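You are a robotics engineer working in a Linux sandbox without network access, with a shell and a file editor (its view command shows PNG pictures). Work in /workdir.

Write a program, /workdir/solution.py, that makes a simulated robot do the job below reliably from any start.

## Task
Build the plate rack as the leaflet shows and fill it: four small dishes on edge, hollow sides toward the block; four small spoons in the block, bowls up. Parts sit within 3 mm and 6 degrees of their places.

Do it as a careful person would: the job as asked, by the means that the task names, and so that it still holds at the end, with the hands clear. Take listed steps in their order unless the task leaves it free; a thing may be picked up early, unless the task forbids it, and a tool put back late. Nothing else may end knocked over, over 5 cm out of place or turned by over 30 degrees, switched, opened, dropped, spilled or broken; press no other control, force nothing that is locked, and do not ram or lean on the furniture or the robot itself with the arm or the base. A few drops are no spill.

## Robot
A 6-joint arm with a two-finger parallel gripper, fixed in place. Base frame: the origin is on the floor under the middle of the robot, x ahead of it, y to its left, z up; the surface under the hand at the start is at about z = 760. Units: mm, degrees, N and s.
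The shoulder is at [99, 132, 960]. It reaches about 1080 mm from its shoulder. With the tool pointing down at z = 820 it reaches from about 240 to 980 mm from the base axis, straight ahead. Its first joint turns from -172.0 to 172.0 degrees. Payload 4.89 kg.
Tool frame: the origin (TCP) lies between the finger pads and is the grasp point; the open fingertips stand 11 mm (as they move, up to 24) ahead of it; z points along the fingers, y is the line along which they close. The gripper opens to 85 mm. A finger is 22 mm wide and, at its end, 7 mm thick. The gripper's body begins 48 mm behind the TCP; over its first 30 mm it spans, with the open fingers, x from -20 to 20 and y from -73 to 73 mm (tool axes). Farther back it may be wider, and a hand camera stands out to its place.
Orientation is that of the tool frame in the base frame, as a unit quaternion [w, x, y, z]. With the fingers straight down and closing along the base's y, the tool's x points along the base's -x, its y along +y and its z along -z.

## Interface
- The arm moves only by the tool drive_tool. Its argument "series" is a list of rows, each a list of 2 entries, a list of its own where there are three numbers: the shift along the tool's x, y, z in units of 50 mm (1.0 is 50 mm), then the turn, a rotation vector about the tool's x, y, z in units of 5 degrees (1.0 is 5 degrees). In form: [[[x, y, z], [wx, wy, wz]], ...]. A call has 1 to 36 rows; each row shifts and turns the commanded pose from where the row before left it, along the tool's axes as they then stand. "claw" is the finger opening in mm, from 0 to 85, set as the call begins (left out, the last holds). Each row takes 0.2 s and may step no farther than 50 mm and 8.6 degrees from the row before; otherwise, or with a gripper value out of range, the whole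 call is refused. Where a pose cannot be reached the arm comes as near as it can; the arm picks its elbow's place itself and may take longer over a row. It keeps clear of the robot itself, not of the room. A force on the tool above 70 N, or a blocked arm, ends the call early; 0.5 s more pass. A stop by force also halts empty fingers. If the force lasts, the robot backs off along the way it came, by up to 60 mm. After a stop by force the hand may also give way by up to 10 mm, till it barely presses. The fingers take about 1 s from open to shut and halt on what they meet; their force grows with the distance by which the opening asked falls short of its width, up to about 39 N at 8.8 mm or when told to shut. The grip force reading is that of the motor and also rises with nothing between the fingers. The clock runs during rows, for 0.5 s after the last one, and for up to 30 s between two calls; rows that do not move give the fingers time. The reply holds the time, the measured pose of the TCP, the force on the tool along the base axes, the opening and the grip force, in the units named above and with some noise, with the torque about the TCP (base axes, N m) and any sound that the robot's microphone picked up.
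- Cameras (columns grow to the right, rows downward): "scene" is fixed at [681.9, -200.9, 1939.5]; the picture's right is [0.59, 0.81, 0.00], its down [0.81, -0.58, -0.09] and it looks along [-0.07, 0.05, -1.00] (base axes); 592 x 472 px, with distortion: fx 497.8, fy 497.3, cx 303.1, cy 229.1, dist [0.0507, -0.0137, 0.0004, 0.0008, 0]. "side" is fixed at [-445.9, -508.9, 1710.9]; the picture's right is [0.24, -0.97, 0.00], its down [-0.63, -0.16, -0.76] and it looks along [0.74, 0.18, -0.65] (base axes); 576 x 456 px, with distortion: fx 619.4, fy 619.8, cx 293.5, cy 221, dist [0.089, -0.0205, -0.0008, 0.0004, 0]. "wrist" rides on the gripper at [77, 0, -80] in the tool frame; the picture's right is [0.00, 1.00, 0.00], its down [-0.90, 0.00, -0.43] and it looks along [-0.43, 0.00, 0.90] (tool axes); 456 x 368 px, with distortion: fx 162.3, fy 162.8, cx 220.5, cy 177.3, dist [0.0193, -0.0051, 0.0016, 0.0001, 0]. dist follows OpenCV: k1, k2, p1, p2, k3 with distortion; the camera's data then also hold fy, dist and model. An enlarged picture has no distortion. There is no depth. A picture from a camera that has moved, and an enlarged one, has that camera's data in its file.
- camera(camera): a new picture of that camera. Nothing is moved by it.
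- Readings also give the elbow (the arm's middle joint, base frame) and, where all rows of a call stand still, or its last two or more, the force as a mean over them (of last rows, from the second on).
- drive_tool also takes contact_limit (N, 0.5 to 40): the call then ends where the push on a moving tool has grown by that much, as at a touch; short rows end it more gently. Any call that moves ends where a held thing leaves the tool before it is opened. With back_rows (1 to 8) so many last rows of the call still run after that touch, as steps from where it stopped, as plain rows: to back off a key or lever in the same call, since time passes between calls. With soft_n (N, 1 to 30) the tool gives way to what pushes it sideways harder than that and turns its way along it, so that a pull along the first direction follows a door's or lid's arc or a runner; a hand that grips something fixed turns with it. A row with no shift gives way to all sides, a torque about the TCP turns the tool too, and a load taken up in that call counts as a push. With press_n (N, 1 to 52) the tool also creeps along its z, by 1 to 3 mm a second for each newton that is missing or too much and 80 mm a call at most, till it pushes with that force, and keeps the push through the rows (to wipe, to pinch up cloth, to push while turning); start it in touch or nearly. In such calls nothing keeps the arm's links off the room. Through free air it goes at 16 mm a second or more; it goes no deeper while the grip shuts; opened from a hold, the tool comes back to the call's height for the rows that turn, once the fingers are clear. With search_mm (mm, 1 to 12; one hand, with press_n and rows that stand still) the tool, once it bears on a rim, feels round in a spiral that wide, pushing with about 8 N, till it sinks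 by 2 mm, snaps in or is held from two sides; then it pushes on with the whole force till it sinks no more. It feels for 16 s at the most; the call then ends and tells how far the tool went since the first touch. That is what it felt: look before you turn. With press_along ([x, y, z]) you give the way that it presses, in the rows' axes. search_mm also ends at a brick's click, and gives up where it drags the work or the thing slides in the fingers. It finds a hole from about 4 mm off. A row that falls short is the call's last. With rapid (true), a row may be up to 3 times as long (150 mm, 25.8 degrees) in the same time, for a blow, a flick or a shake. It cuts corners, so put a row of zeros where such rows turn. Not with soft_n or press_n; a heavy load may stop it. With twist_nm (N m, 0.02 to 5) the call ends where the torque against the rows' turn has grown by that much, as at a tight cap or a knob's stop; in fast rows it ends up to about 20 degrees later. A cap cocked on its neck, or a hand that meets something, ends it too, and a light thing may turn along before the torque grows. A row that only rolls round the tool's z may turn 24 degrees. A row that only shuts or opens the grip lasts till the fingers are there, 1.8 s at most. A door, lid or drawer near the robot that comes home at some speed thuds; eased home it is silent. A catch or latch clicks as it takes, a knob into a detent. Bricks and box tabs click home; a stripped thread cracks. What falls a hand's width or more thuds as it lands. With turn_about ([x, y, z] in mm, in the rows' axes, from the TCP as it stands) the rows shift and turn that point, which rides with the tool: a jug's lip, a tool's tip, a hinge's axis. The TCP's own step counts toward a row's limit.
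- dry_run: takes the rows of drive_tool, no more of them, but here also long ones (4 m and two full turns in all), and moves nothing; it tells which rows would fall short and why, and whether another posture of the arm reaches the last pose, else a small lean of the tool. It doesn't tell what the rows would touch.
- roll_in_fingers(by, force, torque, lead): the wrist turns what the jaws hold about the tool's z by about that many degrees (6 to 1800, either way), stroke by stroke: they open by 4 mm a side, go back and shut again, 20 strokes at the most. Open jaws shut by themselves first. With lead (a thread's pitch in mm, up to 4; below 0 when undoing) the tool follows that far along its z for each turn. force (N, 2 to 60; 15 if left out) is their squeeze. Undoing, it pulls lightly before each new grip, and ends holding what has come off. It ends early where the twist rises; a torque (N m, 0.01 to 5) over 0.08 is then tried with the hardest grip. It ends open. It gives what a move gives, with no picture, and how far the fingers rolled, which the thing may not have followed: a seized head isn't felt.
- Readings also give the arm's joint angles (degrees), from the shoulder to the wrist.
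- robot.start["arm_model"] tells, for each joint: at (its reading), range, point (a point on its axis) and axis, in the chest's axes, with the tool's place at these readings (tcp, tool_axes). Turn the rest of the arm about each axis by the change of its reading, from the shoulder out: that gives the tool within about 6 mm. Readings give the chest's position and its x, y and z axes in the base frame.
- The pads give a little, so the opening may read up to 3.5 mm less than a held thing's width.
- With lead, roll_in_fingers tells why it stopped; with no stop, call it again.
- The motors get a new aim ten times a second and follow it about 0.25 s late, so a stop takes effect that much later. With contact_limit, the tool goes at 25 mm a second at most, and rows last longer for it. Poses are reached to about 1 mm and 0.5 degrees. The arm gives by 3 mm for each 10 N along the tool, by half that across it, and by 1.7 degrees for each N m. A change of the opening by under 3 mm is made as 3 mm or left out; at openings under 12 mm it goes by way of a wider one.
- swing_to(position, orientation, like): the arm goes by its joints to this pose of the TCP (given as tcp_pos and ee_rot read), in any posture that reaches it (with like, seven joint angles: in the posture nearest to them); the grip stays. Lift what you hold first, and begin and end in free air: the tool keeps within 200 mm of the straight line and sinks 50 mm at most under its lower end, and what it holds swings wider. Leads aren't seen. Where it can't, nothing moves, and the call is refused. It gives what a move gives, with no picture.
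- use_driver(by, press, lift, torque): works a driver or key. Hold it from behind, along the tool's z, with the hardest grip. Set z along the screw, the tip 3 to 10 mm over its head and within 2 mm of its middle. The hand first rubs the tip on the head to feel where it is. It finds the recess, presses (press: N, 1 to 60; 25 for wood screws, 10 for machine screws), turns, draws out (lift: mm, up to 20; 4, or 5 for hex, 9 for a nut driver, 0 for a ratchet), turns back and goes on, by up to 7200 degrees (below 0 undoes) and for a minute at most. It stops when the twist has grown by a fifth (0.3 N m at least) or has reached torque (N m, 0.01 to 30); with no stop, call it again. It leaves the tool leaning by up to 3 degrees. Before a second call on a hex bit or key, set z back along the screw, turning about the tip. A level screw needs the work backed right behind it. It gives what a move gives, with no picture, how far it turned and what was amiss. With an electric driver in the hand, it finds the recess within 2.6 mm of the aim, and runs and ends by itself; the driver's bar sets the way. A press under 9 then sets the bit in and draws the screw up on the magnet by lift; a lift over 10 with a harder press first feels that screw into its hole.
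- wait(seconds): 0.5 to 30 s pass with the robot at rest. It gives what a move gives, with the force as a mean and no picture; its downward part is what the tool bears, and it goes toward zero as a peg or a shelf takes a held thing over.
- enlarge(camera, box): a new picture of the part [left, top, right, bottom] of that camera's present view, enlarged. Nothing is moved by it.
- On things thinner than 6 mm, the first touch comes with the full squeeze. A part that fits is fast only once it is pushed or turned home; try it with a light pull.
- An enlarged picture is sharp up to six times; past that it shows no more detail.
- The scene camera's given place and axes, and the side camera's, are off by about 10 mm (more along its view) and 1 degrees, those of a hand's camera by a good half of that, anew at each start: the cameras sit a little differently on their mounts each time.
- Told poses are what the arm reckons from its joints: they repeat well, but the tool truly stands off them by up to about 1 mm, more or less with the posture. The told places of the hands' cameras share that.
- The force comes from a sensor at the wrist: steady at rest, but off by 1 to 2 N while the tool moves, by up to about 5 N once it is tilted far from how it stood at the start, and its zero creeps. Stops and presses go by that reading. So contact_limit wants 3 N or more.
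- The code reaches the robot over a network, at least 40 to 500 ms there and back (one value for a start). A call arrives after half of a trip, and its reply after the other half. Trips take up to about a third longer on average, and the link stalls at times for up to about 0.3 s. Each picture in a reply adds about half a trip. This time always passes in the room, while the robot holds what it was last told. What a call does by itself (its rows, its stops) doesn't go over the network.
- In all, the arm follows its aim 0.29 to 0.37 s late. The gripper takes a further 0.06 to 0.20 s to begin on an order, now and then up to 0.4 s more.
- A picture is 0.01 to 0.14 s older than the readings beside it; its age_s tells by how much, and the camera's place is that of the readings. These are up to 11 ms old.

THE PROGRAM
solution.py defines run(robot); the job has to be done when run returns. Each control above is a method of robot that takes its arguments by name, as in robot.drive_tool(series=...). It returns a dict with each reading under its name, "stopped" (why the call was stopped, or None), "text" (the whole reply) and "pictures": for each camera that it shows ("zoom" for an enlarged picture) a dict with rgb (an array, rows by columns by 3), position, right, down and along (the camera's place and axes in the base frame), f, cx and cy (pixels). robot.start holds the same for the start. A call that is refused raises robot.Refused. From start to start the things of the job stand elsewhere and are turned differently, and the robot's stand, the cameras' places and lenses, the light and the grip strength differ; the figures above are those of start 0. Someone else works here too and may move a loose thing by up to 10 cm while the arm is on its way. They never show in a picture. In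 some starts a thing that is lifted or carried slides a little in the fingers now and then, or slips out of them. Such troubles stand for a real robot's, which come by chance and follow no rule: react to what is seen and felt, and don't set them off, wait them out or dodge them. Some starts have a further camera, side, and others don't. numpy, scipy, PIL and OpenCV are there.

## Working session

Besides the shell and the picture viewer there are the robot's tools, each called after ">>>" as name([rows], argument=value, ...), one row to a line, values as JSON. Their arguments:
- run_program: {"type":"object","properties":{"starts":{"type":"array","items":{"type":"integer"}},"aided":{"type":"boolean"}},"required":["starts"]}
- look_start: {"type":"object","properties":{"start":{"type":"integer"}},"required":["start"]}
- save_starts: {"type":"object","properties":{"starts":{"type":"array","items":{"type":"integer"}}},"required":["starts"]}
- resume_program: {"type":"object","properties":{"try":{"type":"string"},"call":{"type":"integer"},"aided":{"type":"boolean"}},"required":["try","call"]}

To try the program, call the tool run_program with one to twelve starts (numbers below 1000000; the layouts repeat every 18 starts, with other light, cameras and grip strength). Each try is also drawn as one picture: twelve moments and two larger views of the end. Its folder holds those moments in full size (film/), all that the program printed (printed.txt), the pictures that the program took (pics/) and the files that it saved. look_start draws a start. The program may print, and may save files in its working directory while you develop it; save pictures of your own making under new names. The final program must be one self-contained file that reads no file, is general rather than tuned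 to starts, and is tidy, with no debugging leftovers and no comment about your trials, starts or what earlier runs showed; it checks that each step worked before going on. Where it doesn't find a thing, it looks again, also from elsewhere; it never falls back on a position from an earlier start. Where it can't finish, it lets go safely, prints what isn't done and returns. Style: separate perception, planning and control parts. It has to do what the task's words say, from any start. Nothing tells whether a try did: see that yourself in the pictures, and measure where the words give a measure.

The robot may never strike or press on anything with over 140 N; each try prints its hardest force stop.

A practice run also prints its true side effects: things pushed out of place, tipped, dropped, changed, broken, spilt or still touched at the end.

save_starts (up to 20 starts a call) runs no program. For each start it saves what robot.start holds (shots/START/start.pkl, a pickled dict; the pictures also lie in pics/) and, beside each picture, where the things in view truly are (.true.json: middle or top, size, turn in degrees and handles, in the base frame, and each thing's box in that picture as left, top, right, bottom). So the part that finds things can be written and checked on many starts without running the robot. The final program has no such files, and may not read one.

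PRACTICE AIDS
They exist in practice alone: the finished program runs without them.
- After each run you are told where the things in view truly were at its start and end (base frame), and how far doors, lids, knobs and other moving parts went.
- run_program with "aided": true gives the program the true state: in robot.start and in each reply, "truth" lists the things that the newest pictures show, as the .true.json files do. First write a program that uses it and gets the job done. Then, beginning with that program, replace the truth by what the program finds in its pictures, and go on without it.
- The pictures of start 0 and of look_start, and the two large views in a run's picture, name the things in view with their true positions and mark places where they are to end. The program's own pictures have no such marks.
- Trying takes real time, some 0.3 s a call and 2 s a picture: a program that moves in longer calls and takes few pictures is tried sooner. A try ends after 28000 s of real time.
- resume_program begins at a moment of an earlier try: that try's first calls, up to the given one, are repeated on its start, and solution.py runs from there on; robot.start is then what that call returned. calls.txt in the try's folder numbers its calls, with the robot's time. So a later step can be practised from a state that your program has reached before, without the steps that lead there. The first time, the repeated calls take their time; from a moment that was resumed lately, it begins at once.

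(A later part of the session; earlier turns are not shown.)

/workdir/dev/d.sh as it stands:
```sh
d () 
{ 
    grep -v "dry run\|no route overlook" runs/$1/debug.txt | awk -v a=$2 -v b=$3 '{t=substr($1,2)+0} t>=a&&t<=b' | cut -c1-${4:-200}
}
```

>>> run_program(starts=[12,13,14,15,16,17,18,19,20,21,22,23], aided=true)

```text
start 12: the program ran to its end; ended at 1351 s after 883 calls; force stops 0; side effects: none; picture: runs/052_start12/film.png
truly, at the start (base frame, mm): plate rack base middle [452.0, -272.0, 776.0], turned -130.0 degrees; wire divider middle [323.0, -455.0, 833.0], turned -135.0 degrees; wire divider middle [300.0, -478.0, 833.0], turned -135.0 degrees; wire divider middle [278.0, -500.0, 833.0], turned -135.0 degrees; wire divider middle [255.0, -523.0, 833.0], turned -135.0 degrees; wire divider middle [232.0, -545.0, 833.0], turned -135.0 degrees; small steel dish middle [767.0, 39.0, 777.0], turned 44.0 degrees; small steel dish middle [647.0, -76.0, 777.0], turned 44.0 degrees; small steel dish middle [890.0, -91.0, 777.0], turned 44.0 degrees; small steel dish middle [762.0, -195.0, 777.0], turned 44.0 degrees; spoon block middle [216.0, -383.0, 798.0], turned -36.0 degrees; small steel spoon middle [177.0, -535.0, 778.0], turned -135.0 degrees; small steel spoon middle [154.0, -557.0, 778.0], turned -135.0 degrees; small steel spoon middle [132.0, -580.0, 778.0], turned -135.0 degrees; small steel spoon middle [109.0, -603.0, 778.0], turned -135.0 degrees; small blue board middle [209.0, -513.0, 771.0], turned -135.0 degrees
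truly, at the end (base frame, mm): plate rack base middle [449.0, -270.0, 776.0], turned -131.0 degrees; wire divider middle [532.0, -176.0, 831.0], turned -131.0 degrees; wire divider middle [491.0, -223.0, 831.0], turned 49.0 degrees; wire divider middle [473.0, -244.0, 831.0], turned -131.0 degrees; wire divider middle [512.0, -199.0, 831.0], turned -131.0 degrees; wire divider middle [453.0, -266.0, 831.0], turned -132.0 degrees; small steel dish middle [767.0, 39.0, 777.0], turned 44.0 degrees; small steel dish middle [647.0, -76.0, 777.0], turned 44.0 degrees; small steel dish middle [890.0, -91.0, 777.0], turned 44.0 degrees; small steel dish middle [762.0, -195.0, 777.0], turned 44.0 degrees; spoon block middle [216.0, -383.0, 798.0], turned -36.0 degrees; small steel spoon middle [177.0, -535.0, 778.0], turned -135.0 degrees; small steel spoon middle [154.0, -557.0, 778.0], turned -135.0 degrees; small steel spoon middle [132.0, -580.0, 778.0], turned -135.0 degrees; small steel spoon middle [109.0, -603.0, 778.0], turned -135.0 degrees; large blue board middle [765.0, -78.0, 764.0], turned -136.0 degrees
t336 drop d 22
t343 Divider: made a leaner.
t732 drop d 16
t740 Divider: made a leaner.

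start 13: the program ran to its end; ended at 1054 s after 770 calls; force stops 0; side effects: none; picture: runs/052_start13/film.png
truly, at the start (base frame, mm): plate rack base middle [638.0, -246.0, 776.0], turned -140.0 degrees; wire divider middle [500.0, -420.0, 833.0], turned -135.0 degrees; wire divider middle [477.0, -442.0, 833.0], turned -135.0 degrees; wire divider middle [454.0, -465.0, 833.0], turned -135.0 degrees; wire divider middle [432.0, -488.0, 833.0], turned -135.0 degrees; wire divider middle [409.0, -510.0, 833.0], turned -135.0 degrees; small steel dish middle [935.0, 93.0, 777.0], turned 39.0 degrees; small steel dish middle [806.0, -12.0, 777.0], turned 39.0 degrees; small steel dish middle [1101.0, -14.0, 777.0], turned -35.0 degrees; small steel dish middle [911.0, -141.0, 777.0], turned 39.0 degrees; spoon block middle [357.0, -366.0, 798.0], turned -90.0 degrees; small steel spoon middle [353.0, -499.0, 778.0], turned -135.0 degrees; small steel spoon middle [331.0, -522.0, 778.0], turned -135.0 degrees; small steel spoon middle [308.0, -545.0, 778.0], turned -135.0 degrees; small steel spoon middle [286.0, -567.0, 778.0], turned -135.0 degrees; plate rack leaflet middle [732.0, -449.0, 893.0], turned -135.0 degrees
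truly, at the end (base frame, mm): plate rack base middle [637.0, -243.0, 776.0], turned -140.0 degrees; wire divider middle [734.0, -161.0, 831.0], turned -140.0 degrees; wire divider middle [707.0, -184.0, 831.0], turned -140.0 degrees; wire divider middle [686.0, -201.0, 831.0], turned -140.0 degrees; wire divider middle [664.0, -221.0, 831.0], turned -140.0 degrees; wire divider middle [641.0, -240.0, 831.0], turned -139.0 degrees; small steel dish middle [935.0, 93.0, 777.0], turned 39.0 degrees; small steel dish middle [806.0, -12.0, 777.0], turned 39.0 degrees; small steel dish middle [1101.0, -14.0, 777.0], turned -35.0 degrees; small steel dish middle [911.0, -141.0, 777.0], turned 39.0 degrees; spoon block middle [357.0, -366.0, 798.0], turned -90.0 degrees; small steel spoon middle [354.0, -499.0, 778.0], turned -135.0 degrees; small steel spoon middle [331.0, -522.0, 778.0], turned -135.0 degrees; small steel spoon middle [308.0, -545.0, 778.0], turned -135.0 degrees; small steel spoon middle [286.0, -567.0, 778.0], turned -135.0 degrees; large blue board middle [923.0, -24.0, 764.0], turned -141.0 degrees
t196 drop d 15
t202 Divider: made a leaner.
t592 drop d 13
t599 Divider: made a leaner.
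t801 Divider: the divider is not seen in the fingers.

start 14: the program ran to its end; ended at 2721 s after 1649 calls; force stops 0; side effects: none; picture: runs/052_start14/film.png
truly, at the start (base frame, mm): plate rack base middle [571.0, -263.0, 776.0], turned -138.0 degrees; wire divider middle [429.0, -420.0, 833.0], turned -135.0 degrees; wire divider middle [406.0, -442.0, 833.0], turned -135.0 degrees; wire divider middle [384.0, -465.0, 833.0], turned -135.0 degrees; wire divider middle [361.0, -487.0, 833.0], turned -135.0 degrees; wire divider middle [338.0, -510.0, 833.0], turned -135.0 degrees; small steel dish middle [825.0, 89.0, 777.0], turned 49.0 degrees; small steel dish middle [717.0, -37.0, 777.0], turned 49.0 degrees; small steel dish middle [1008.0, 22.0, 777.0], turned -136.0 degrees; small steel dish middle [843.0, -145.0, 777.0], turned 49.0 degrees; spoon block middle [332.0, -323.0, 798.0], turned -40.0 degrees; small steel spoon middle [283.0, -499.0, 778.0], turned -135.0 degrees; small steel spoon middle [260.0, -522.0, 778.0], turned -135.0 degrees; small steel spoon middle [238.0, -545.0, 778.0], turned -135.0 degrees; small steel spoon middle [215.0, -567.0, 778.0], turned -135.0 degrees
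truly, at the end (base frame, mm): plate rack base middle [566.0, -258.0, 776.0], turned -138.0 degrees; wire divider middle [659.0, -175.0, 831.0], turned 42.0 degrees; wire divider middle [639.0, -193.0, 831.0], turned -138.0 degrees; wire divider middle [616.0, -213.0, 831.0], turned 42.0 degrees; wire divider middle [594.0, -233.0, 831.0], turned -138.0 degrees; wire divider middle [568.0, -256.0, 831.0], turned -138.0 degrees; small steel dish middle [825.0, 89.0, 777.0], turned 49.0 degrees; small steel dish middle [717.0, -37.0, 777.0], turned 49.0 degrees; small steel dish middle [1008.0, 22.0, 777.0], turned -136.0 degrees; small steel dish middle [843.0, -145.0, 777.0], turned 49.0 degrees; spoon block middle [331.0, -323.0, 798.0], turned -40.0 degrees; small steel spoon middle [283.0, -499.0, 778.0], turned -135.0 degrees; small steel spoon middle [260.0, -522.0, 778.0], turned -135.0 degrees; small steel spoon middle [237.0, -545.0, 778.0], turned -135.0 degrees; small steel spoon middle [215.0, -567.0, 778.0], turned -135.0 degrees; large blue board middle [834.0, -28.0, 764.0], turned -131.0 degrees
t278 drop d 23
t286 Divider: made a leaner.
t572 Divider: the arm was stopped: stopped in row 22: the held thing left the tool; the commanded pose is now the measured one.
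t1090 Divider: the arm was stopped: stopped in row 13: the held thing left the tool; the commanded pose is now the measured one.
t1393 Divider: the arm was stopped: stopped in row 30: the held thing left the tool; the commanded pose is now the measured one.
t1880 Divider: one is not in its place.
t2224 Divider: it is not in the fingers as it should be.

start 15: the program ran to its end; ended at 1045 s after 760 calls; force stops 0; side effects: none; picture: runs/052_start15/film.png
truly, at the start (base frame, mm): plate rack base middle [629.0, -259.0, 776.0], turned -136.0 degrees; wire divider middle [500.0, -420.0, 833.0], turned -135.0 degrees; wire divider middle [477.0, -442.0, 833.0], turned -135.0 degrees; wire divider middle [454.0, -465.0, 833.0], turned -135.0 degrees; wire divider middle [432.0, -487.0, 833.0], turned -135.0 degrees; wire divider middle [409.0, -510.0, 833.0], turned -135.0 degrees; small steel dish middle [907.0, 74.0, 777.0], turned 45.0 degrees; small steel dish middle [789.0, -44.0, 777.0], turned 45.0 degrees; small steel dish middle [1071.0, -59.0, 777.0], turned -24.0 degrees; small steel dish middle [907.0, -161.0, 777.0], turned 45.0 degrees; spoon block middle [373.0, -373.0, 798.0], turned -45.0 degrees; small steel spoon middle [354.0, -499.0, 778.0], turned -135.0 degrees; small steel spoon middle [331.0, -522.0, 778.0], turned -135.0 degrees; small steel spoon middle [308.0, -545.0, 778.0], turned -135.0 degrees; small steel spoon middle [286.0, -567.0, 778.0], turned -135.0 degrees; plate rack leaflet middle [732.0, -449.0, 893.0], turned -135.0 degrees
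truly, at the end (base frame, mm): plate rack base middle [629.0, -259.0, 776.0], turned -136.0 degrees; wire divider middle [720.0, -173.0, 831.0], turned -136.0 degrees; wire divider middle [676.0, -214.0, 831.0], turned -136.0 degrees; wire divider middle [654.0, -235.0, 831.0], turned -136.0 degrees; wire divider middle [698.0, -194.0, 831.0], turned -136.0 degrees; wire divider middle [632.0, -256.0, 831.0], turned -136.0 degrees; small steel dish middle [907.0, 74.0, 777.0], turned 45.0 degrees; small steel dish middle [789.0, -44.0, 777.0], turned 45.0 degrees; small steel dish middle [1071.0, -59.0, 777.0], turned -24.0 degrees; small steel dish middle [907.0, -161.0, 777.0], turned 45.0 degrees; spoon block middle [373.0, -373.0, 798.0], turned -45.0 degrees; small steel spoon middle [354.0, -499.0, 778.0], turned -135.0 degrees; small steel spoon middle [331.0, -522.0, 778.0], turned -135.0 degrees; small steel spoon middle [308.0, -545.0, 778.0], turned -135.0 degrees; small steel spoon middle [286.0, -567.0, 778.0], turned -135.0 degrees; large blue board middle [907.0, -44.0, 764.0], turned -135.0 degrees
t271 drop d 7
t278 Divider: made a leaner.
t801 drop d 29
t808 Divider: made a leaner.

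start 16: the program ran to its end; ended at 1180 s after 741 calls; force stops 0; side effects: none; picture: runs/052_start16/film.png
truly, at the start (base frame, mm): plate rack base middle [625.0, -332.0, 776.0], turned -134.0 degrees; wire divider middle [500.0, -490.0, 833.0], turned -135.0 degrees; wire divider middle [477.0, -513.0, 833.0], turned -135.0 degrees; wire divider middle [454.0, -536.0, 833.0], turned -135.0 degrees; wire divider middle [432.0, -558.0, 833.0], turned -135.0 degrees; wire divider middle [409.0, -581.0, 833.0], turned -135.0 degrees; small steel dish middle [928.0, 7.0, 777.0], turned 37.0 degrees; small steel dish middle [795.0, -93.0, 777.0], turned 37.0 degrees; small steel dish middle [1028.0, -126.0, 777.0], turned 37.0 degrees; small steel dish middle [954.0, -294.0, 775.0], turned -147.0 degrees; spoon block middle [373.0, -443.0, 798.0], turned -45.0 degrees; small steel spoon middle [354.0, -570.0, 778.0], turned -135.0 degrees; small steel spoon middle [331.0, -593.0, 778.0], turned -135.0 degrees; small steel spoon middle [308.0, -615.0, 778.0], turned -135.0 degrees; small steel spoon middle [286.0, -638.0, 778.0], turned -135.0 degrees; small blue board middle [385.0, -548.0, 771.0], turned -135.0 degrees
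truly, at the end (base frame, mm): plate rack base middle [625.0, -333.0, 776.0], turned -134.0 degrees; wire divider middle [713.0, -243.0, 831.0], turned -135.0 degrees; wire divider middle [692.0, -265.0, 831.0], turned -135.0 degrees; wire divider middle [671.0, -286.0, 831.0], turned -134.0 degrees; wire divider middle [652.0, -306.0, 831.0], turned -134.0 degrees; wire divider middle [629.0, -329.0, 831.0], turned -134.0 degrees; small steel dish middle [928.0, 7.0, 777.0], turned 37.0 degrees; small steel dish middle [795.0, -93.0, 777.0], turned 37.0 degrees; small steel dish middle [1028.0, -126.0, 777.0], turned 37.0 degrees; small steel dish middle [954.0, -294.0, 775.0], turned -147.0 degrees; spoon block middle [373.0, -443.0, 798.0], turned -45.0 degrees; small steel spoon middle [354.0, -570.0, 778.0], turned -135.0 degrees; small steel spoon middle [331.0, -593.0, 778.0], turned -135.0 degrees; small steel spoon middle [308.0, -615.0, 778.0], turned -135.0 degrees; small steel spoon middle [286.0, -638.0, 778.0], turned -135.0 degrees; large blue board middle [912.0, -110.0, 764.0], turned -143.0 degrees
t319 drop d 32
t327 Divider: made a leaner.
t906 drop d 8
t913 Divider: made a leaner.

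start 17: the program ran to its end; ended at 2480 s after 1650 calls; force stops 0; side effects: none; picture: runs/052_start17/film.png
truly, at the start (base frame, mm): plate rack base middle [538.0, -295.0, 776.0], turned -133.0 degrees; wire divider middle [394.0, -455.0, 833.0], turned -135.0 degrees; wire divider middle [371.0, -478.0, 833.0], turned -135.0 degrees; wire divider middle [348.0, -500.0, 833.0], turned -135.0 degrees; wire divider middle [326.0, -523.0, 833.0], turned -135.0 degrees; wire divider middle [303.0, -545.0, 833.0], turned -135.0 degrees; small steel dish middle [799.0, 35.0, 777.0], turned 46.0 degrees; small steel dish middle [685.0, -85.0, 777.0], turned 46.0 degrees; small steel dish middle [1003.0, -38.0, 776.0], turned -98.0 degrees; small steel dish middle [805.0, -199.0, 777.0], turned 46.0 degrees; spoon block middle [267.0, -408.0, 798.0], turned -45.0 degrees; small steel spoon middle [248.0, -535.0, 778.0], turned -135.0 degrees; small steel spoon middle [225.0, -557.0, 778.0], turned -135.0 degrees; small steel spoon middle [202.0, -580.0, 778.0], turned -135.0 degrees; small steel spoon middle [180.0, -603.0, 778.0], turned -135.0 degrees; plate rack leaflet middle [632.0, -482.0, 893.0], turned -135.0 degrees
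truly, at the end (base frame, mm): plate rack base middle [542.0, -295.0, 776.0], turned -134.0 degrees; wire divider middle [627.0, -207.0, 831.0], turned -134.0 degrees; wire divider middle [545.0, -291.0, 831.0], turned -134.0 degrees; wire divider middle [585.0, -250.0, 831.0], turned -134.0 degrees; wire divider middle [567.0, -269.0, 831.0], turned -134.0 degrees; wire divider middle [609.0, -224.0, 831.0], turned -134.0 degrees; small steel dish middle [799.0, 35.0, 777.0], turned 46.0 degrees; small steel dish middle [685.0, -85.0, 777.0], turned 46.0 degrees; small steel dish middle [1003.0, -38.0, 776.0], turned -98.0 degrees; small steel dish middle [805.0, -199.0, 777.0], turned 46.0 degrees; spoon block middle [265.0, -407.0, 798.0], turned -42.0 degrees; small steel spoon middle [248.0, -535.0, 778.0], turned -135.0 degrees; small steel spoon middle [225.0, -557.0, 778.0], turned -135.0 degrees; small steel spoon middle [202.0, -580.0, 778.0], turned -135.0 degrees; small steel spoon middle [180.0, -602.0, 778.0], turned -135.0 degrees; large blue board middle [802.0, -82.0, 764.0], turned -134.0 degrees
t186 Divider: it does not come up.
t488 drop d 13
t495 Divider: made a leaner.
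t746 Divider: it does not come up.
t1309 Divider: it does not go in.
t1572 Divider: one is not where it was seen.
t1898 Divider: none can be taken.
t2208 Divider: the arm was stopped: stopped in row 18: the held thing left the tool; the commanded pose is now the measured one.

start 18: the program ran to its end; ended at 1190 s after 716 calls; force stops 0; side effects: none; picture: runs/052_start18/film.png
truly, at the start (base frame, mm): plate rack base middle [606.0, -216.0, 776.0], turned -131.0 degrees; wire divider middle [464.0, -384.0, 833.0], turned -135.0 degrees; wire divider middle [442.0, -407.0, 833.0], turned -135.0 degrees; wire divider middle [419.0, -429.0, 833.0], turned -135.0 degrees; wire divider middle [396.0, -452.0, 833.0], turned -135.0 degrees; wire divider middle [374.0, -475.0, 833.0], turned -135.0 degrees; small steel dish middle [868.0, 112.0, 777.0], turned 47.0 degrees; small steel dish middle [755.0, -10.0, 777.0], turned 47.0 degrees; small steel dish middle [1042.0, 26.0, 777.0], turned 57.0 degrees; small steel dish middle [877.0, -122.0, 777.0], turned 47.0 degrees; spoon block middle [386.0, -321.0, 798.0], turned -48.0 degrees; small steel spoon middle [318.0, -464.0, 778.0], turned -135.0 degrees; small steel spoon middle [296.0, -487.0, 778.0], turned -135.0 degrees; small steel spoon middle [273.0, -509.0, 778.0], turned -135.0 degrees; small steel spoon middle [250.0, -532.0, 778.0], turned -135.0 degrees; plate rack leaflet middle [696.0, -413.0, 893.0], turned -135.0 degrees
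truly, at the end (base frame, mm): plate rack base middle [615.0, -221.0, 776.0], turned -126.0 degrees; wire divider middle [688.0, -119.0, 831.0], turned -126.0 degrees; wire divider middle [671.0, -144.0, 831.0], turned -126.0 degrees; wire divider middle [655.0, -166.0, 831.0], turned -126.0 degrees; wire divider middle [634.0, -194.0, 831.0], turned -126.0 degrees; wire divider middle [618.0, -217.0, 831.0], turned -126.0 degrees; small steel dish middle [868.0, 112.0, 777.0], turned 47.0 degrees; small steel dish middle [755.0, -10.0, 777.0], turned 47.0 degrees; small steel dish middle [1042.0, 26.0, 777.0], turned 57.0 degrees; small steel dish middle [877.0, -122.0, 777.0], turned 47.0 degrees; spoon block middle [386.0, -321.0, 798.0], turned -48.0 degrees; small steel spoon middle [318.0, -464.0, 778.0], turned -135.0 degrees; small steel spoon middle [296.0, -487.0, 778.0], turned -135.0 degrees; small steel spoon middle [273.0, -509.0, 778.0], turned -135.0 degrees; small steel spoon middle [250.0, -532.0, 778.0], turned -135.0 degrees; large blue board middle [873.0, -5.0, 764.0], turned -133.0 degrees
t220 drop d 35
t228 Divider: made a leaner.
t761 drop d 27
t768 Divider: made a leaner.

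start 19: the program ran to its end; ended at 974 s after 759 calls; force stops 0; side effects: none; picture: runs/052_start19/film.png
truly, at the start (base frame, mm): plate rack base middle [533.0, -216.0, 776.0], turned -138.0 degrees; wire divider middle [394.0, -384.0, 833.0], turned -135.0 degrees; wire divider middle [371.0, -407.0, 833.0], turned -135.0 degrees; wire divider middle [348.0, -430.0, 833.0], turned -135.0 degrees; wire divider middle [326.0, -452.0, 833.0], turned -135.0 degrees; wire divider middle [303.0, -475.0, 833.0], turned -135.0 degrees; small steel dish middle [800.0, 118.0, 777.0], turned 54.0 degrees; small steel dish middle [702.0, -15.0, 777.0], turned 54.0 degrees; small steel dish middle [995.0, 7.0, 777.0], turned 132.0 degrees; small steel dish middle [836.0, -114.0, 777.0], turned 54.0 degrees; spoon block middle [267.0, -337.0, 798.0], turned -45.0 degrees; small steel spoon middle [247.0, -464.0, 778.0], turned -135.0 degrees; small steel spoon middle [225.0, -487.0, 778.0], turned -135.0 degrees; small steel spoon middle [202.0, -509.0, 778.0], turned -135.0 degrees; small steel spoon middle [180.0, -532.0, 778.0], turned -135.0 degrees; plate rack leaflet middle [625.0, -414.0, 893.0], turned -135.0 degrees
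truly, at the end (base frame, mm): plate rack base middle [538.0, -216.0, 776.0], turned -138.0 degrees; wire divider middle [631.0, -133.0, 831.0], turned -138.0 degrees; wire divider middle [611.0, -151.0, 831.0], turned -138.0 degrees; wire divider middle [585.0, -175.0, 831.0], turned -138.0 degrees; wire divider middle [566.0, -191.0, 831.0], turned -138.0 degrees; wire divider middle [542.0, -213.0, 831.0], turned -138.0 degrees; small steel dish middle [800.0, 118.0, 777.0], turned 54.0 degrees; small steel dish middle [702.0, -15.0, 777.0], turned 54.0 degrees; small steel dish middle [995.0, 7.0, 777.0], turned 132.0 degrees; small steel dish middle [836.0, -114.0, 777.0], turned 54.0 degrees; spoon block middle [267.0, -337.0, 798.0], turned -45.0 degrees; small steel spoon middle [247.0, -464.0, 778.0], turned -135.0 degrees; small steel spoon middle [225.0, -487.0, 778.0], turned -135.0 degrees; small steel spoon middle [202.0, -509.0, 778.0], turned -135.0 degrees; small steel spoon middle [180.0, -532.0, 778.0], turned -135.0 degrees; large blue board middle [818.0, 2.0, 764.0], turned -126.0 degrees
t192 drop d 10
t199 Divider: made a leaner.
t754 drop d 10
t760 Divider: made a leaner.

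start 20: the program ran to its end; ended at 3165 s after 2172 calls; force stops 6, the hardest at 76 N; side effects: none; picture: runs/052_start20/film.png
truly, at the start (base frame, mm): plate rack base middle [526.0, -202.0, 776.0], turned -144.0 degrees; wire divider middle [394.0, -384.0, 833.0], turned -135.0 degrees; wire divider middle [371.0, -407.0, 833.0], turned -135.0 degrees; wire divider middle [348.0, -430.0, 833.0], turned -135.0 degrees; wire divider middle [326.0, -452.0, 833.0], turned -135.0 degrees; wire divider middle [303.0, -475.0, 833.0], turned -135.0 degrees; small steel dish middle [801.0, 117.0, 777.0], turned 45.0 degrees; small steel dish middle [683.0, 0.0, 777.0], turned 45.0 degrees; small steel dish middle [1005.0, 10.0, 777.0], turned -126.0 degrees; small steel dish middle [859.0, -168.0, 777.0], turned 48.0 degrees; spoon block middle [267.0, -337.0, 798.0], turned -45.0 degrees; small steel spoon middle [247.0, -464.0, 778.0], turned -135.0 degrees; small steel spoon middle [225.0, -487.0, 778.0], turned -135.0 degrees; small steel spoon middle [202.0, -509.0, 778.0], turned -135.0 degrees; small steel spoon middle [180.0, -532.0, 778.0], turned -135.0 degrees; large blue board middle [801.0, 0.0, 764.0], turned -135.0 degrees
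truly, at the end (base frame, mm): plate rack base middle [523.0, -200.0, 776.0], turned -145.0 degrees; wire divider middle [626.0, -129.0, 831.0], turned -145.0 degrees; wire divider middle [554.0, -178.0, 831.0], turned 35.0 degrees; wire divider middle [577.0, -163.0, 831.0], turned -145.0 degrees; wire divider middle [604.0, -145.0, 831.0], turned -145.0 degrees; wire divider middle [528.0, -196.0, 831.0], turned 35.0 degrees; small steel dish middle [801.0, 117.0, 777.0], turned 45.0 degrees; small steel dish middle [683.0, 0.0, 777.0], turned 45.0 degrees; small steel dish middle [1005.0, 10.0, 777.0], turned -126.0 degrees; small steel dish middle [859.0, -168.0, 777.0], turned 48.0 degrees; spoon block middle [224.0, -368.0, 798.0], turned -47.0 degrees; small steel spoon middle [245.0, -467.0, 778.0], turned -127.0 degrees; small steel spoon middle [500.0, -199.0, 799.0], turned 121.0 degrees; small steel spoon middle [202.0, -510.0, 778.0], turned -135.0 degrees; small steel spoon middle [179.0, -533.0, 778.0], turned -135.0 degrees; large blue board middle [801.0, 0.0, 764.0], turned -135.0 degrees
t311 drop d 25
t318 Divider: made a leaner.
t680 drop d 15
t687 Divider: made a leaner.
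t1115 Divider: it is not in the fingers as it should be.
t1506 Divider: one is not where it was seen.
t1804 Divider: the arm fell short.
t1981 Divider: the arm fell short.
t2157 Divider: the arm was stopped: stopped in row 2: the force on the tool passed its limit at 71 N (the readings are from after the stop); the commanded pose is now the measured one.
t2334 Divider: the arm was stopped: stopped in row 2: the force on the tool passed its limit at 71 N (the readings are from after the stop); the commanded pose is now the measured one.
t2536 Divider: the arm fell short.
t2712 Divider: the arm fell short.
t2903 Divider: the fingers met something beside it.

start 21: the program ran to its end; ended at 1028 s after 763 calls; force stops 0; side effects: none; picture: runs/052_start21/film.png
truly, at the start (base frame, mm): plate rack base middle [544.0, -233.0, 776.0], turned -135.0 degrees; wire divider middle [394.0, -384.0, 833.0], turned -135.0 degrees; wire divider middle [371.0, -407.0, 833.0], turned -135.0 degrees; wire divider middle [348.0, -429.0, 833.0], turned -135.0 degrees; wire divider middle [326.0, -452.0, 833.0], turned -135.0 degrees; wire divider middle [303.0, -475.0, 833.0], turned -135.0 degrees; small steel dish middle [811.0, 118.0, 777.0], turned 46.0 degrees; small steel dish middle [696.0, -1.0, 777.0], turned 46.0 degrees; small steel dish middle [986.0, -35.0, 777.0], turned -113.0 degrees; small steel dish middle [838.0, -145.0, 777.0], turned 53.0 degrees; spoon block middle [342.0, -253.0, 796.0], turned -66.0 degrees; small steel spoon middle [248.0, -464.0, 778.0], turned -135.0 degrees; small steel spoon middle [225.0, -487.0, 778.0], turned -135.0 degrees; small steel spoon middle [202.0, -509.0, 778.0], turned -135.0 degrees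; small steel spoon middle [180.0, -532.0, 778.0], turned -135.0 degrees; small blue board middle [279.0, -442.0, 771.0], turned -135.0 degrees
truly, at the end (base frame, mm): plate rack base middle [544.0, -234.0, 776.0], turned -135.0 degrees; wire divider middle [633.0, -145.0, 831.0], turned -135.0 degrees; wire divider middle [611.0, -167.0, 831.0], turned -135.0 degrees; wire divider middle [592.0, -186.0, 831.0], turned -135.0 degrees; wire divider middle [570.0, -208.0, 831.0], turned -135.0 degrees; wire divider middle [548.0, -230.0, 831.0], turned -135.0 degrees; small steel dish middle [811.0, 118.0, 777.0], turned 46.0 degrees; small steel dish middle [696.0, -1.0, 777.0], turned 46.0 degrees; small steel dish middle [986.0, -35.0, 777.0], turned -113.0 degrees; small steel dish middle [838.0, -145.0, 777.0], turned 53.0 degrees; spoon block middle [342.0, -253.0, 796.0], turned -66.0 degrees; small steel spoon middle [248.0, -464.0, 778.0], turned -135.0 degrees; small steel spoon middle [225.0, -487.0, 778.0], turned -135.0 degrees; small steel spoon middle [202.0, -509.0, 778.0], turned -135.0 degrees; small steel spoon middle [180.0, -532.0, 778.0], turned -135.0 degrees; large blue board middle [813.0, 1.0, 764.0], turned -134.0 degrees
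t185 drop d 23
t192 Divider: made a leaner.
t699 drop d 33
t706 Divider: made a leaner.

start 22: the program ran to its end; ended at 992 s after 724 calls; force stops 0; side effects: none; picture: runs/052_start22/film.png
truly, at the start (base frame, mm): plate rack base middle [650.0, -340.0, 776.0], turned -135.0 degrees; wire divider middle [500.0, -490.0, 833.0], turned -135.0 degrees; wire divider middle [477.0, -513.0, 833.0], turned -135.0 degrees; wire divider middle [454.0, -536.0, 833.0], turned -135.0 degrees; wire divider middle [432.0, -558.0, 833.0], turned -135.0 degrees; wire divider middle [409.0, -581.0, 833.0], turned -135.0 degrees; small steel dish middle [926.0, 21.0, 777.0], turned 43.0 degrees; small steel dish middle [804.0, -92.0, 777.0], turned 43.0 degrees; small steel dish middle [1085.0, -74.0, 777.0], turned -145.0 degrees; small steel dish middle [957.0, -231.0, 777.0], turned 52.0 degrees; spoon block middle [491.0, -296.0, 790.0], turned 101.0 degrees; small steel spoon middle [353.0, -570.0, 778.0], turned -135.0 degrees; small steel spoon middle [331.0, -593.0, 778.0], turned -135.0 degrees; small steel spoon middle [308.0, -615.0, 778.0], turned -135.0 degrees; small steel spoon middle [286.0, -638.0, 778.0], turned -135.0 degrees
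truly, at the end (base frame, mm): plate rack base middle [651.0, -340.0, 776.0], turned -135.0 degrees; wire divider middle [739.0, -251.0, 831.0], turned -135.0 degrees; wire divider middle [719.0, -271.0, 831.0], turned -135.0 degrees; wire divider middle [695.0, -296.0, 831.0], turned -135.0 degrees; wire divider middle [678.0, -313.0, 831.0], turned -135.0 degrees; wire divider middle [652.0, -338.0, 831.0], turned -135.0 degrees; small steel dish middle [926.0, 21.0, 777.0], turned 43.0 degrees; small steel dish middle [804.0, -92.0, 777.0], turned 43.0 degrees; small steel dish middle [1085.0, -74.0, 777.0], turned -145.0 degrees; small steel dish middle [957.0, -231.0, 777.0], turned 52.0 degrees; spoon block middle [491.0, -296.0, 790.0], turned 101.0 degrees; small steel spoon middle [353.0, -570.0, 778.0], turned -135.0 degrees; small steel spoon middle [331.0, -593.0, 778.0], turned -135.0 degrees; small steel spoon middle [308.0, -615.0, 778.0], turned -135.0 degrees; small steel spoon middle [286.0, -638.0, 778.0], turned -135.0 degrees; large blue board middle [921.0, -97.0, 764.0], turned -137.0 degrees
t186 drop d 29
t193 Divider: made a leaner.
t744 drop d 22
t751 Divider: made a leaner.

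start 23: the program ran to its end; ended at 5705 s after 3651 calls; force stops 0; side effects: rack hoop on the floor; picture: runs/052_start23/film.png
truly, at the start (base frame, mm): plate rack base middle [643.0, -330.0, 776.0], turned -137.0 degrees; wire divider middle [500.0, -490.0, 833.0], turned -135.0 degrees; wire divider middle [477.0, -513.0, 833.0], turned -135.0 degrees; wire divider middle [454.0, -536.0, 833.0], turned -135.0 degrees; wire divider middle [432.0, -558.0, 833.0], turned -135.0 degrees; wire divider middle [409.0, -581.0, 833.0], turned -135.0 degrees; small steel dish middle [929.0, 10.0, 777.0], turned 46.0 degrees; small steel dish middle [814.0, -109.0, 777.0], turned 46.0 degrees; small steel dish middle [1048.0, -105.0, 777.0], turned 46.0 degrees; small steel dish middle [984.0, -290.0, 776.0], turned -141.0 degrees; spoon block middle [381.0, -417.0, 798.0], turned 162.0 degrees; small steel spoon middle [353.0, -570.0, 778.0], turned -135.0 degrees; small steel spoon middle [331.0, -593.0, 778.0], turned -135.0 degrees; small steel spoon middle [308.0, -615.0, 778.0], turned -135.0 degrees; small steel spoon middle [286.0, -638.0, 778.0], turned -135.0 degrees; small blue board middle [385.0, -548.0, 771.0], turned -135.0 degrees
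truly, at the end (base frame, mm): plate rack base middle [642.0, -326.0, 776.0], turned -135.0 degrees; wire divider middle [731.0, -238.0, 831.0], turned -135.0 degrees; wire divider middle [712.0, -257.0, 831.0], turned -135.0 degrees; wire divider middle [614.0, 1022.0, 3.0], turned 151.0 degrees; wire divider middle [688.0, -280.0, 831.0], turned -135.0 degrees; wire divider middle [668.0, -300.0, 831.0], turned -135.0 degrees; small steel dish middle [929.0, 10.0, 777.0], turned 46.0 degrees; small steel dish middle [814.0, -109.0, 777.0], turned 46.0 degrees; small steel dish middle [1048.0, -105.0, 777.0], turned 46.0 degrees; small steel dish middle [984.0, -290.0, 776.0], turned -141.0 degrees; spoon block middle [379.0, -420.0, 798.0], turned 163.0 degrees; small steel spoon middle [353.0, -571.0, 778.0], turned -135.0 degrees; small steel spoon middle [330.0, -593.0, 778.0], turned -135.0 degrees; small steel spoon middle [307.0, -616.0, 778.0], turned -135.0 degrees; small steel spoon middle [285.0, -639.0, 778.0], turned -135.0 degrees; large blue board middle [931.0, -107.0, 764.0], turned -134.0 degrees
t210 drop d 9
t217 Divider: made a leaner.
t451 Divider: the arm was stopped: stopped in row 25: the held thing left the tool; the commanded pose is now the measured one.
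t754 Divider: one is not where it was seen.
t978 Divider: one is not where it was seen.
t1204 Divider: it does not come up.
t1695 drop d 30
t1702 Divider: made a leaner.
t2188 Divider: none can be taken.
t2441 Divider: none can be taken.
t2686 Divider: none can be taken.
t2932 Divider: none can be taken.
t3148 Divider: none can be taken.
t3397 Divider: none can be taken.
t3650 Divider: none can be taken.
t3901 Divider: none can be taken.
t4152 Divider: none can be taken.
t4408 Divider: none can be taken.
t4660 Divider: none can be taken.
t4913 Divider: none can be taken.
t5171 Divider: none can be taken.
t5432 Divider: none can be taken.
t5695 Divider: none can be taken.
t5705 Not done, since a divider could not be set in. Not on the rack: 1 x divider.
```

```bash
cd /workdir; source dev/d.sh; for s in 12 13 14 15 16 17 18 19 20 21 22 23; do echo "--- $s"; grep -E "leaning|truth|!!|== take|stock" runs/052_start$s/debug.txt | awk '/leaning/{split($0,a,"q"); q=substr(a[2],1,4)+0; if(q>0.27)print; next} /stock/{last=$0; next} /truth/{gsub(/(blo|dis|spo)\*? [0-9.]+\([-0-9,]+\) ?/,"",last); print last} {print}' | cut -c1-170 | head -40; done > /tmp/o.txt; wc /tmp/o.txt; grep -v "== take divider.*merit 2[0-9] direct z \[ *-\?0\. *-\?0.41 -0.91\] at \[ *0\. *-\?0\. *-\?1\?[0-9]\.\]" /tmp/o.txt | head -150
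```

```text
  321  3962 21984 /tmp/o.txt
--- 12
t199 == take divider w 15.6  merit 19 direct z [ 0.    0.57 -0.82] at [ 0. -5.  7.]
t310 == take divider w 16.0  merit 22 direct z [ 0.    0.41 -0.91] at [ 0. -7. 16.]
t336 !! drop d 22
t343 !! Divider: made a leaner.
t471   stock 6s div 0.52(253,-526,895) div 0.52(230,-547,893) div 0.52(271,-506,895) div 0.36(219,-438,894)
t471   truth (285,-495,845) tilt 15 (276,-502,833) tilt 6 (255,-523,833) tilt 3 (232,-546,833) tilt 3
t499   leaning [64, 65] q0.41 [ 287. -495.  845.] tilt 16
t596 == take divider w 20.1  merit 12 direct z [ 0.   -0.41 -0.91] at [0. 3. 6.]
t704 == take divider w 16.0  merit 19 direct z [ 0.    0.41 -0.91] at [ 0. -7. 16.]
t732 !! drop d 16
t740 !! Divider: made a leaner.
t857   stock 6s div 0.53(229,-548,893) div 0.51(272,-506,893) div* 0.76(420,-312,783) div 0.36(397,-214,893)
t857   truth (458,-267,789) tilt 95 (276,-502,833) tilt 6 (232,-546,833) tilt 4
t1020 == take divider w 15.6  merit -15 rest [  80. -100.] z [ 0. -1. -0.] at [  0.  16. -80.]
t1082 == take divider w 16.0  merit 4 direct z [ 0.   -0.97 -0.26] at [0. 8. 2.]
t1182 == take divider w 20.1  merit 17 direct z [ 0.    0.41 -0.91] at [ 0. -3.  6.]
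t1279 == take divider w 20.1  merit 17 direct z [ 0.    0.41 -0.91] at [ 0. -3.  6.]
--- 13
t173 == take divider w 16.3  merit 27 direct z [ 0.    0.41 -0.91] at [ 0. -7. 16.]
t196 !! drop d 15
t202 !! Divider: made a leaner.
t302   stock 9s div 0.54(406,-512,894) div 0.49(471,-447,897) div 0.46(451,-467,895) div 0.46(430,-488,891) div* 0.45(481,-427,825) div* 0.44(464,-444,880)
t302   truth (483,-437,846) tilt 13 (475,-444,833) tilt 6 (454,-465,833) tilt 3 (432,-488,833) tilt 3 (409,-510,833) tilt 3
t334   leaning [52, 53] q0.53 [ 483. -436.  844.] tilt 13
t334   leaning [52, 53] q0.29 [ 455. -452.  844.] tilt 2
t376 == take divider w 16.3  merit 14 direct z [ 0.    0.41 -0.91] at [ 0. -7. 16.]
t478 == take divider w 19.9  merit 12 direct z [ 0.    0.41 -0.91] at [ 0. -3.  6.]
t562 == take divider w 16.1  merit 20 direct z [ 0.    0.41 -0.91] at [ 0. -7. 16.]
t592 !! drop d 13
t599 !! Divider: made a leaner.
t700   stock 9s div 0.52(405,-513,895) div 0.48(429,-489,889) div* 0.45(706,-184,904)
t700   truth (431,-488,833) tilt 4 (409,-511,833) tilt 4
t732   leaning [113, 114] q0.33 [ 414. -493.  846.] tilt 4
t757   leaning [115, 116] q0.58 [ 714. -179.  843.] tilt 8
t781 == take divider w 15.6  merit 17 direct z [ 0.    0.41 -0.91] at [ 0. -7. 16.]
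t801 !! Divider: the divider is not seen in the fingers.
t910 == take divider w 19.9  merit 17 direct z [ 0.    0.41 -0.91] at [ 0. -3.  6.]
t990 == take divider w 19.9  merit 17 direct z [ 0.    0.41 -0.91] at [ 0. -3.  6.]
--- 14
t246 == take divider w 15.7  merit 27 direct z [ 0.    0.41 -0.91] at [ 0. -7. 16.]
t278 !! drop d 23
t286 !! Divider: made a leaner.
t411   stock 7s div 0.53(335,-512,895) div 0.50(361,-488,895) div 0.47(399,-448,897) div 0.46(381,-467,895) div* 0.43(402,-428,816)
t411   truth (414,-434,845) tilt 17 (404,-444,833) tilt 6 (384,-465,833) tilt 3 (361,-488,833) tilt 3 (338,-510,833) tilt 3
t444   leaning [59, 60] q0.29 [ 338. -511.  844.] tilt 3
t444   leaning [59, 60] q0.55 [ 414. -434.  843.] tilt 17
t444   leaning [59, 60] q0.31 [ 387. -450.  845.] tilt 5
t551 == take divider w 15.7  merit 8 direct z [ 0.    0.41 -0.91] at [ 0. -7. 16.]
t572 !! Divider: the arm was stopped: stopped in row 22: the held thing left the tool; the commanded pose is now the measured one.
t709   stock 9s div 0.50(380,-467,895) div 0.49(335,-512,895) div 0.48(400,-448,896) div 0.48(360,-488,896) div* 0.82(485,-322,784)
t709   truth (535,-289,783) tilt 90 (405,-444,833) tilt 6 (383,-465,833) tilt 3 (361,-488,833) tilt 3 (338,-510,833) tilt 3
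t744   leaning [97, 98] q0.28 [ 394. -449.  845.] tilt 10
t779 == take divider w 16.0  merit -1 rest [  80. -100.] z [ 0. -1. -0.] at [  0.  16. -80.]
t847 == take divider w 16.0  merit 12 direct z [ 0.   -0.82 -0.57] at [0. 7. 5.]
t957 == take divider w 20.0  merit 12 direct z [ 0.    0.41 -0.91] at [ 0. -3.  6.]
t1068 == take divider w 16.0  merit 22 direct z [ 0.    0.41 -0.91] at [ 0. -7. 16.]
t1090 !! Divider: the arm was stopped: stopped in row 13: the held thing left the tool; the commanded pose is now the measured one.
t1215   stock 5s div 0.53(355,-493,895) div 0.50(334,-514,895) div* 0.77(370,-471,786)
t1215   truth (405,-423,785) tilt 90 (359,-489,833) tilt 6 (338,-511,833) tilt 4
t1293 == take divider w 16.4  merit 5 rest [  80. -100.] z [ 0. -1. -0.] at [-28.  16. -80.]
t1362 == take divider w 16.0  merit 12 direct z [ 0.   -0.82 -0.57] at [0. 7. 5.]
t1393 !! Divider: the arm was stopped: stopped in row 30: the held thing left the tool; the commanded pose is now the measured one.
t1526   stock 7s div 0.53(355,-493,894) div 0.49(334,-514,894) div* 0.48(643,-194,901) div* 0.43(322,-510,777)
t1526   truth (626,-210,842) tilt 20 (359,-489,833) tilt 6 (337,-511,833) tilt 5
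t1554   leaning [197, 198] q0.34 [ 343. -494.  845.] tilt 5
t1576   leaning [199, 200] q0.30 [ 649. -202.  835.] tilt 23
t1576   leaning [199, 200] q0.53 [ 626. -210.  841.] tilt 19
t1654 == take divider w 16.4  merit 12 direct z [ 0.    0.41 -0.91] at [ 0. -7. 16.]
t1880 !! Divider: one is not in its place.
t2018   stock 8s div 0.54(355,-493,894) div 0.54(334,-514,894) div* 0.76(629,-203,791)
t2018   truth (585,-247,790) tilt 90 (359,-489,833) tilt 6 (337,-511,833) tilt 5
t2046   leaning [252, 253] q0.33 [ 342. -495.  845.] tilt 4
t2144 == take divider w 16.4  merit -3 rest [  80. -100.] z [ 0. -1. -0.] at [-28.  16. -80.]
t2210 == take divider w 16.0  merit 21 direct z [ 0.   -0.41 -0.91] at [ 0.  7. 16.]
t2224 !! Divider: it is not in the fingers as it should be.
t2358   stock 7s div* 1.00(439,-237,783) div 0.54(355,-493,894) div 0.52(334,-514,894)
t2358   truth (480,-282,783) tilt 90 (359,-489,833) tilt 6 (337,-511,833) tilt 5
t2386   leaning [298, 299] q0.32 [ 343. -494.  846.] tilt 5
t2440 == take divider w 15.7  merit 9 direct z [ 0.   -0.91 -0.42] at [0. 8. 4.]
--- 15
t164 == take divider w 19.5  merit 22 direct z [ 0.    0.41 -0.91] at [ 0. -3.  6.]
t249 == take divider w 16.0  merit 20 direct z [ 0.    0.41 -0.91] at [ 0. -7. 16.]
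t271 !! drop d 7
t278 !! Divider: made a leaner.
t385   stock 6s div 0.56(450,-467,896) div 0.56(406,-512,894) div 0.51(428,-490,894) div 0.35(530,-263,892)
t385   truth (458,-462,847) tilt 7 (453,-467,833) tilt 6 (432,-488,833) tilt 3 (409,-510,833) tilt 3
t413   leaning [64, 65] q0.49 [ 458. -462.  845.] tilt 8
t413   leaning [64, 65] q0.36 [ 423. -490.  839.] tilt 22
t413   leaning [64, 65] q0.29 [ 449. -470.  839.] tilt 25
t500 == take divider w 19.5  merit 16 direct z [ 0.   -0.41 -0.91] at [0. 3. 6.]
t601 == take divider w 16.0  merit 20 direct z [ 0.    0.41 -0.91] at [ 0. -7. 16.]
t685 == take divider w 20.0  merit 18 direct z [ 0.    0.41 -0.91] at [ 0. -3.  6.]
t772 == take divider w 16.0  merit 27 direct z [ 0.   -0.41 -0.91] at [ 0.  7. 16.]
t801 !! drop d 29
t808 !! Divider: made a leaner.
t913   stock 5s div* 0.53(345,-381,901) div* 0.51(656,-231,898)
t913   truth (644,-245,838) tilt 15
t944   leaning [139, 140] q0.49 [ 643. -245.  837.] tilt 15
t984 == take divider w 16.0  merit 6 direct z [ 0.    0.41 -0.91] at [ 0. -7. 16.]
--- 16
t187 == take divider w 20.0  merit 23 direct z [ 0.    0.41 -0.91] at [ 0. -3.  6.]
t293 == take divider w 16.1  merit 21 direct z [ 0.   -0.41 -0.91] at [ 0.  7. 16.]
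t319 !! drop d 32
t327 !! Divider: made a leaner.
t447   stock 8s div 0.57(406,-584,893) div 0.56(428,-561,894) div 0.52(451,-539,894) div 0.52(365,-435,892) div 0.45(490,-512,899)
t447   truth (487,-513,840) tilt 8 (454,-536,833) tilt 3 (432,-558,833) tilt 3 (409,-581,833) tilt 3
t480   leaning [64, 65] q0.37 [ 424. -565.  837.] tilt 27
t480   leaning [64, 65] q0.38 [ 345. -411.  845.] tilt 2
t480   leaning [64, 65] q0.32 [ 486. -513.  843.] tilt 3
t543 == take divider w 20.0  merit 18 direct z [ 0.    0.41 -0.91] at [ 0. -3.  6.]
t644 == take divider w 20.0  merit 18 direct z [ 0.    0.41 -0.91] at [ 0. -3.  6.]
t768 == take divider w 20.0  merit 18 direct z [ 0.    0.41 -0.91] at [ 0. -3.  6.]
t878 == take divider w 16.1  merit 27 direct z [ 0.   -0.41 -0.91] at [ 0.  7. 16.]
t906 !! drop d 8
t913 !! Divider: made a leaner.
t1031   stock 5s div* 0.44(347,-452,898)
t1031   truth 
t1064   leaning [135, 136] q0.29 [ 656. -307.  835.] tilt 24
t1064   leaning [135, 136] q0.51 [ 648. -312.  844.] tilt 5
t1109 == take divider w 16.1  merit 23 direct z [ 0.    0.41 -0.91] at [ 0. -7. 16.]
--- 17
t176 == take divider w 20.0  merit 19 direct z [ 0.    0.41 -0.91] at [ 0. -3.  6.]
t186 !! Divider: it does not come up.
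t299   stock 10s div 0.53(301,-547,895) div 0.52(322,-526,898) div 0.50(346,-502,894) div 0.48(369,-479,895) div 0.56(259,-396,892) div 0.48(387,-459,894)
t299   truth (392,-456,833) tilt 6 (371,-478,833) tilt 3 (348,-500,833) tilt 3 (326,-523,833) tilt 3 (303,-546,833) tilt 3
t326   leaning [51, 52] q0.35 [ 320. -529.  838.] tilt 26
t356 == take divider w 16.5  merit 16 direct z [ 0.    0.71 -0.71] at [ 0. -6.  6.]
t464 == take divider w 16.0  merit 22 direct z [ 0.    0.41 -0.91] at [ 0. -7. 16.]
t488 !! drop d 13
t495 !! Divider: made a leaner.
t607   stock 8s div 0.51(300,-548,893) div 0.49(324,-524,899) div 0.47(343,-506,891) div 0.56(258,-396,891) div* 0.48(338,-502,906)
t607   truth (350,-494,846) tilt 11 (347,-502,833) tilt 6 (325,-523,833) tilt 4 (303,-546,833) tilt 4
t635   leaning [92, 93] q0.47 [ 349. -493.  844.] tilt 10
t735 == take divider w 19.5  merit 15 direct z [ 0.   -0.41 -0.91] at [0. 3. 6.]
t746 !! Divider: it does not come up.
t858   stock 6s div 0.50(300,-548,894) div 0.47(343,-505,895) div 0.51(336,-511,894) div 0.57(257,-398,891) div* 0.44(240,-416,897)
t858   truth (350,-494,846) tilt 11 (347,-502,833) tilt 6 (332,-516,833) tilt 6 (303,-546,833) tilt 4
t885   leaning [130, 131] q0.48 [ 350. -493.  845.] tilt 11
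t885   leaning [130, 131] q0.28 [ 332. -515.  845.] tilt 6
t1010 == take divider w 20.0  merit 17 direct z [ 0.    0.41 -0.91] at [ 0. -3.  6.]
t1122 == take divider w 16.0  merit -12 direct z [ 0.   -0.97 -0.26] at [0. 8. 2.]
t1309 !! Divider: it does not go in.
t1572 !! Divider: one is not where it was seen.
t1685   stock 8s div* 0.70(415,-341,784) div* 0.55(579,-253,902) div 0.50(249,-405,891)
t1685   truth (385,-395,785) tilt 91 (573,-263,838) tilt 9
t1739   leaning [228, 229] q0.28 [ 627. -210.  837.] tilt 22
t1739   leaning [228, 229] q0.42 [ 571. -261.  840.] tilt 12
t1782 == take divider w 16.0  merit 17 direct z [ 0.    0.41 -0.91] at [ 0. -7. 16.]
t1898 !! Divider: none can be taken.
```

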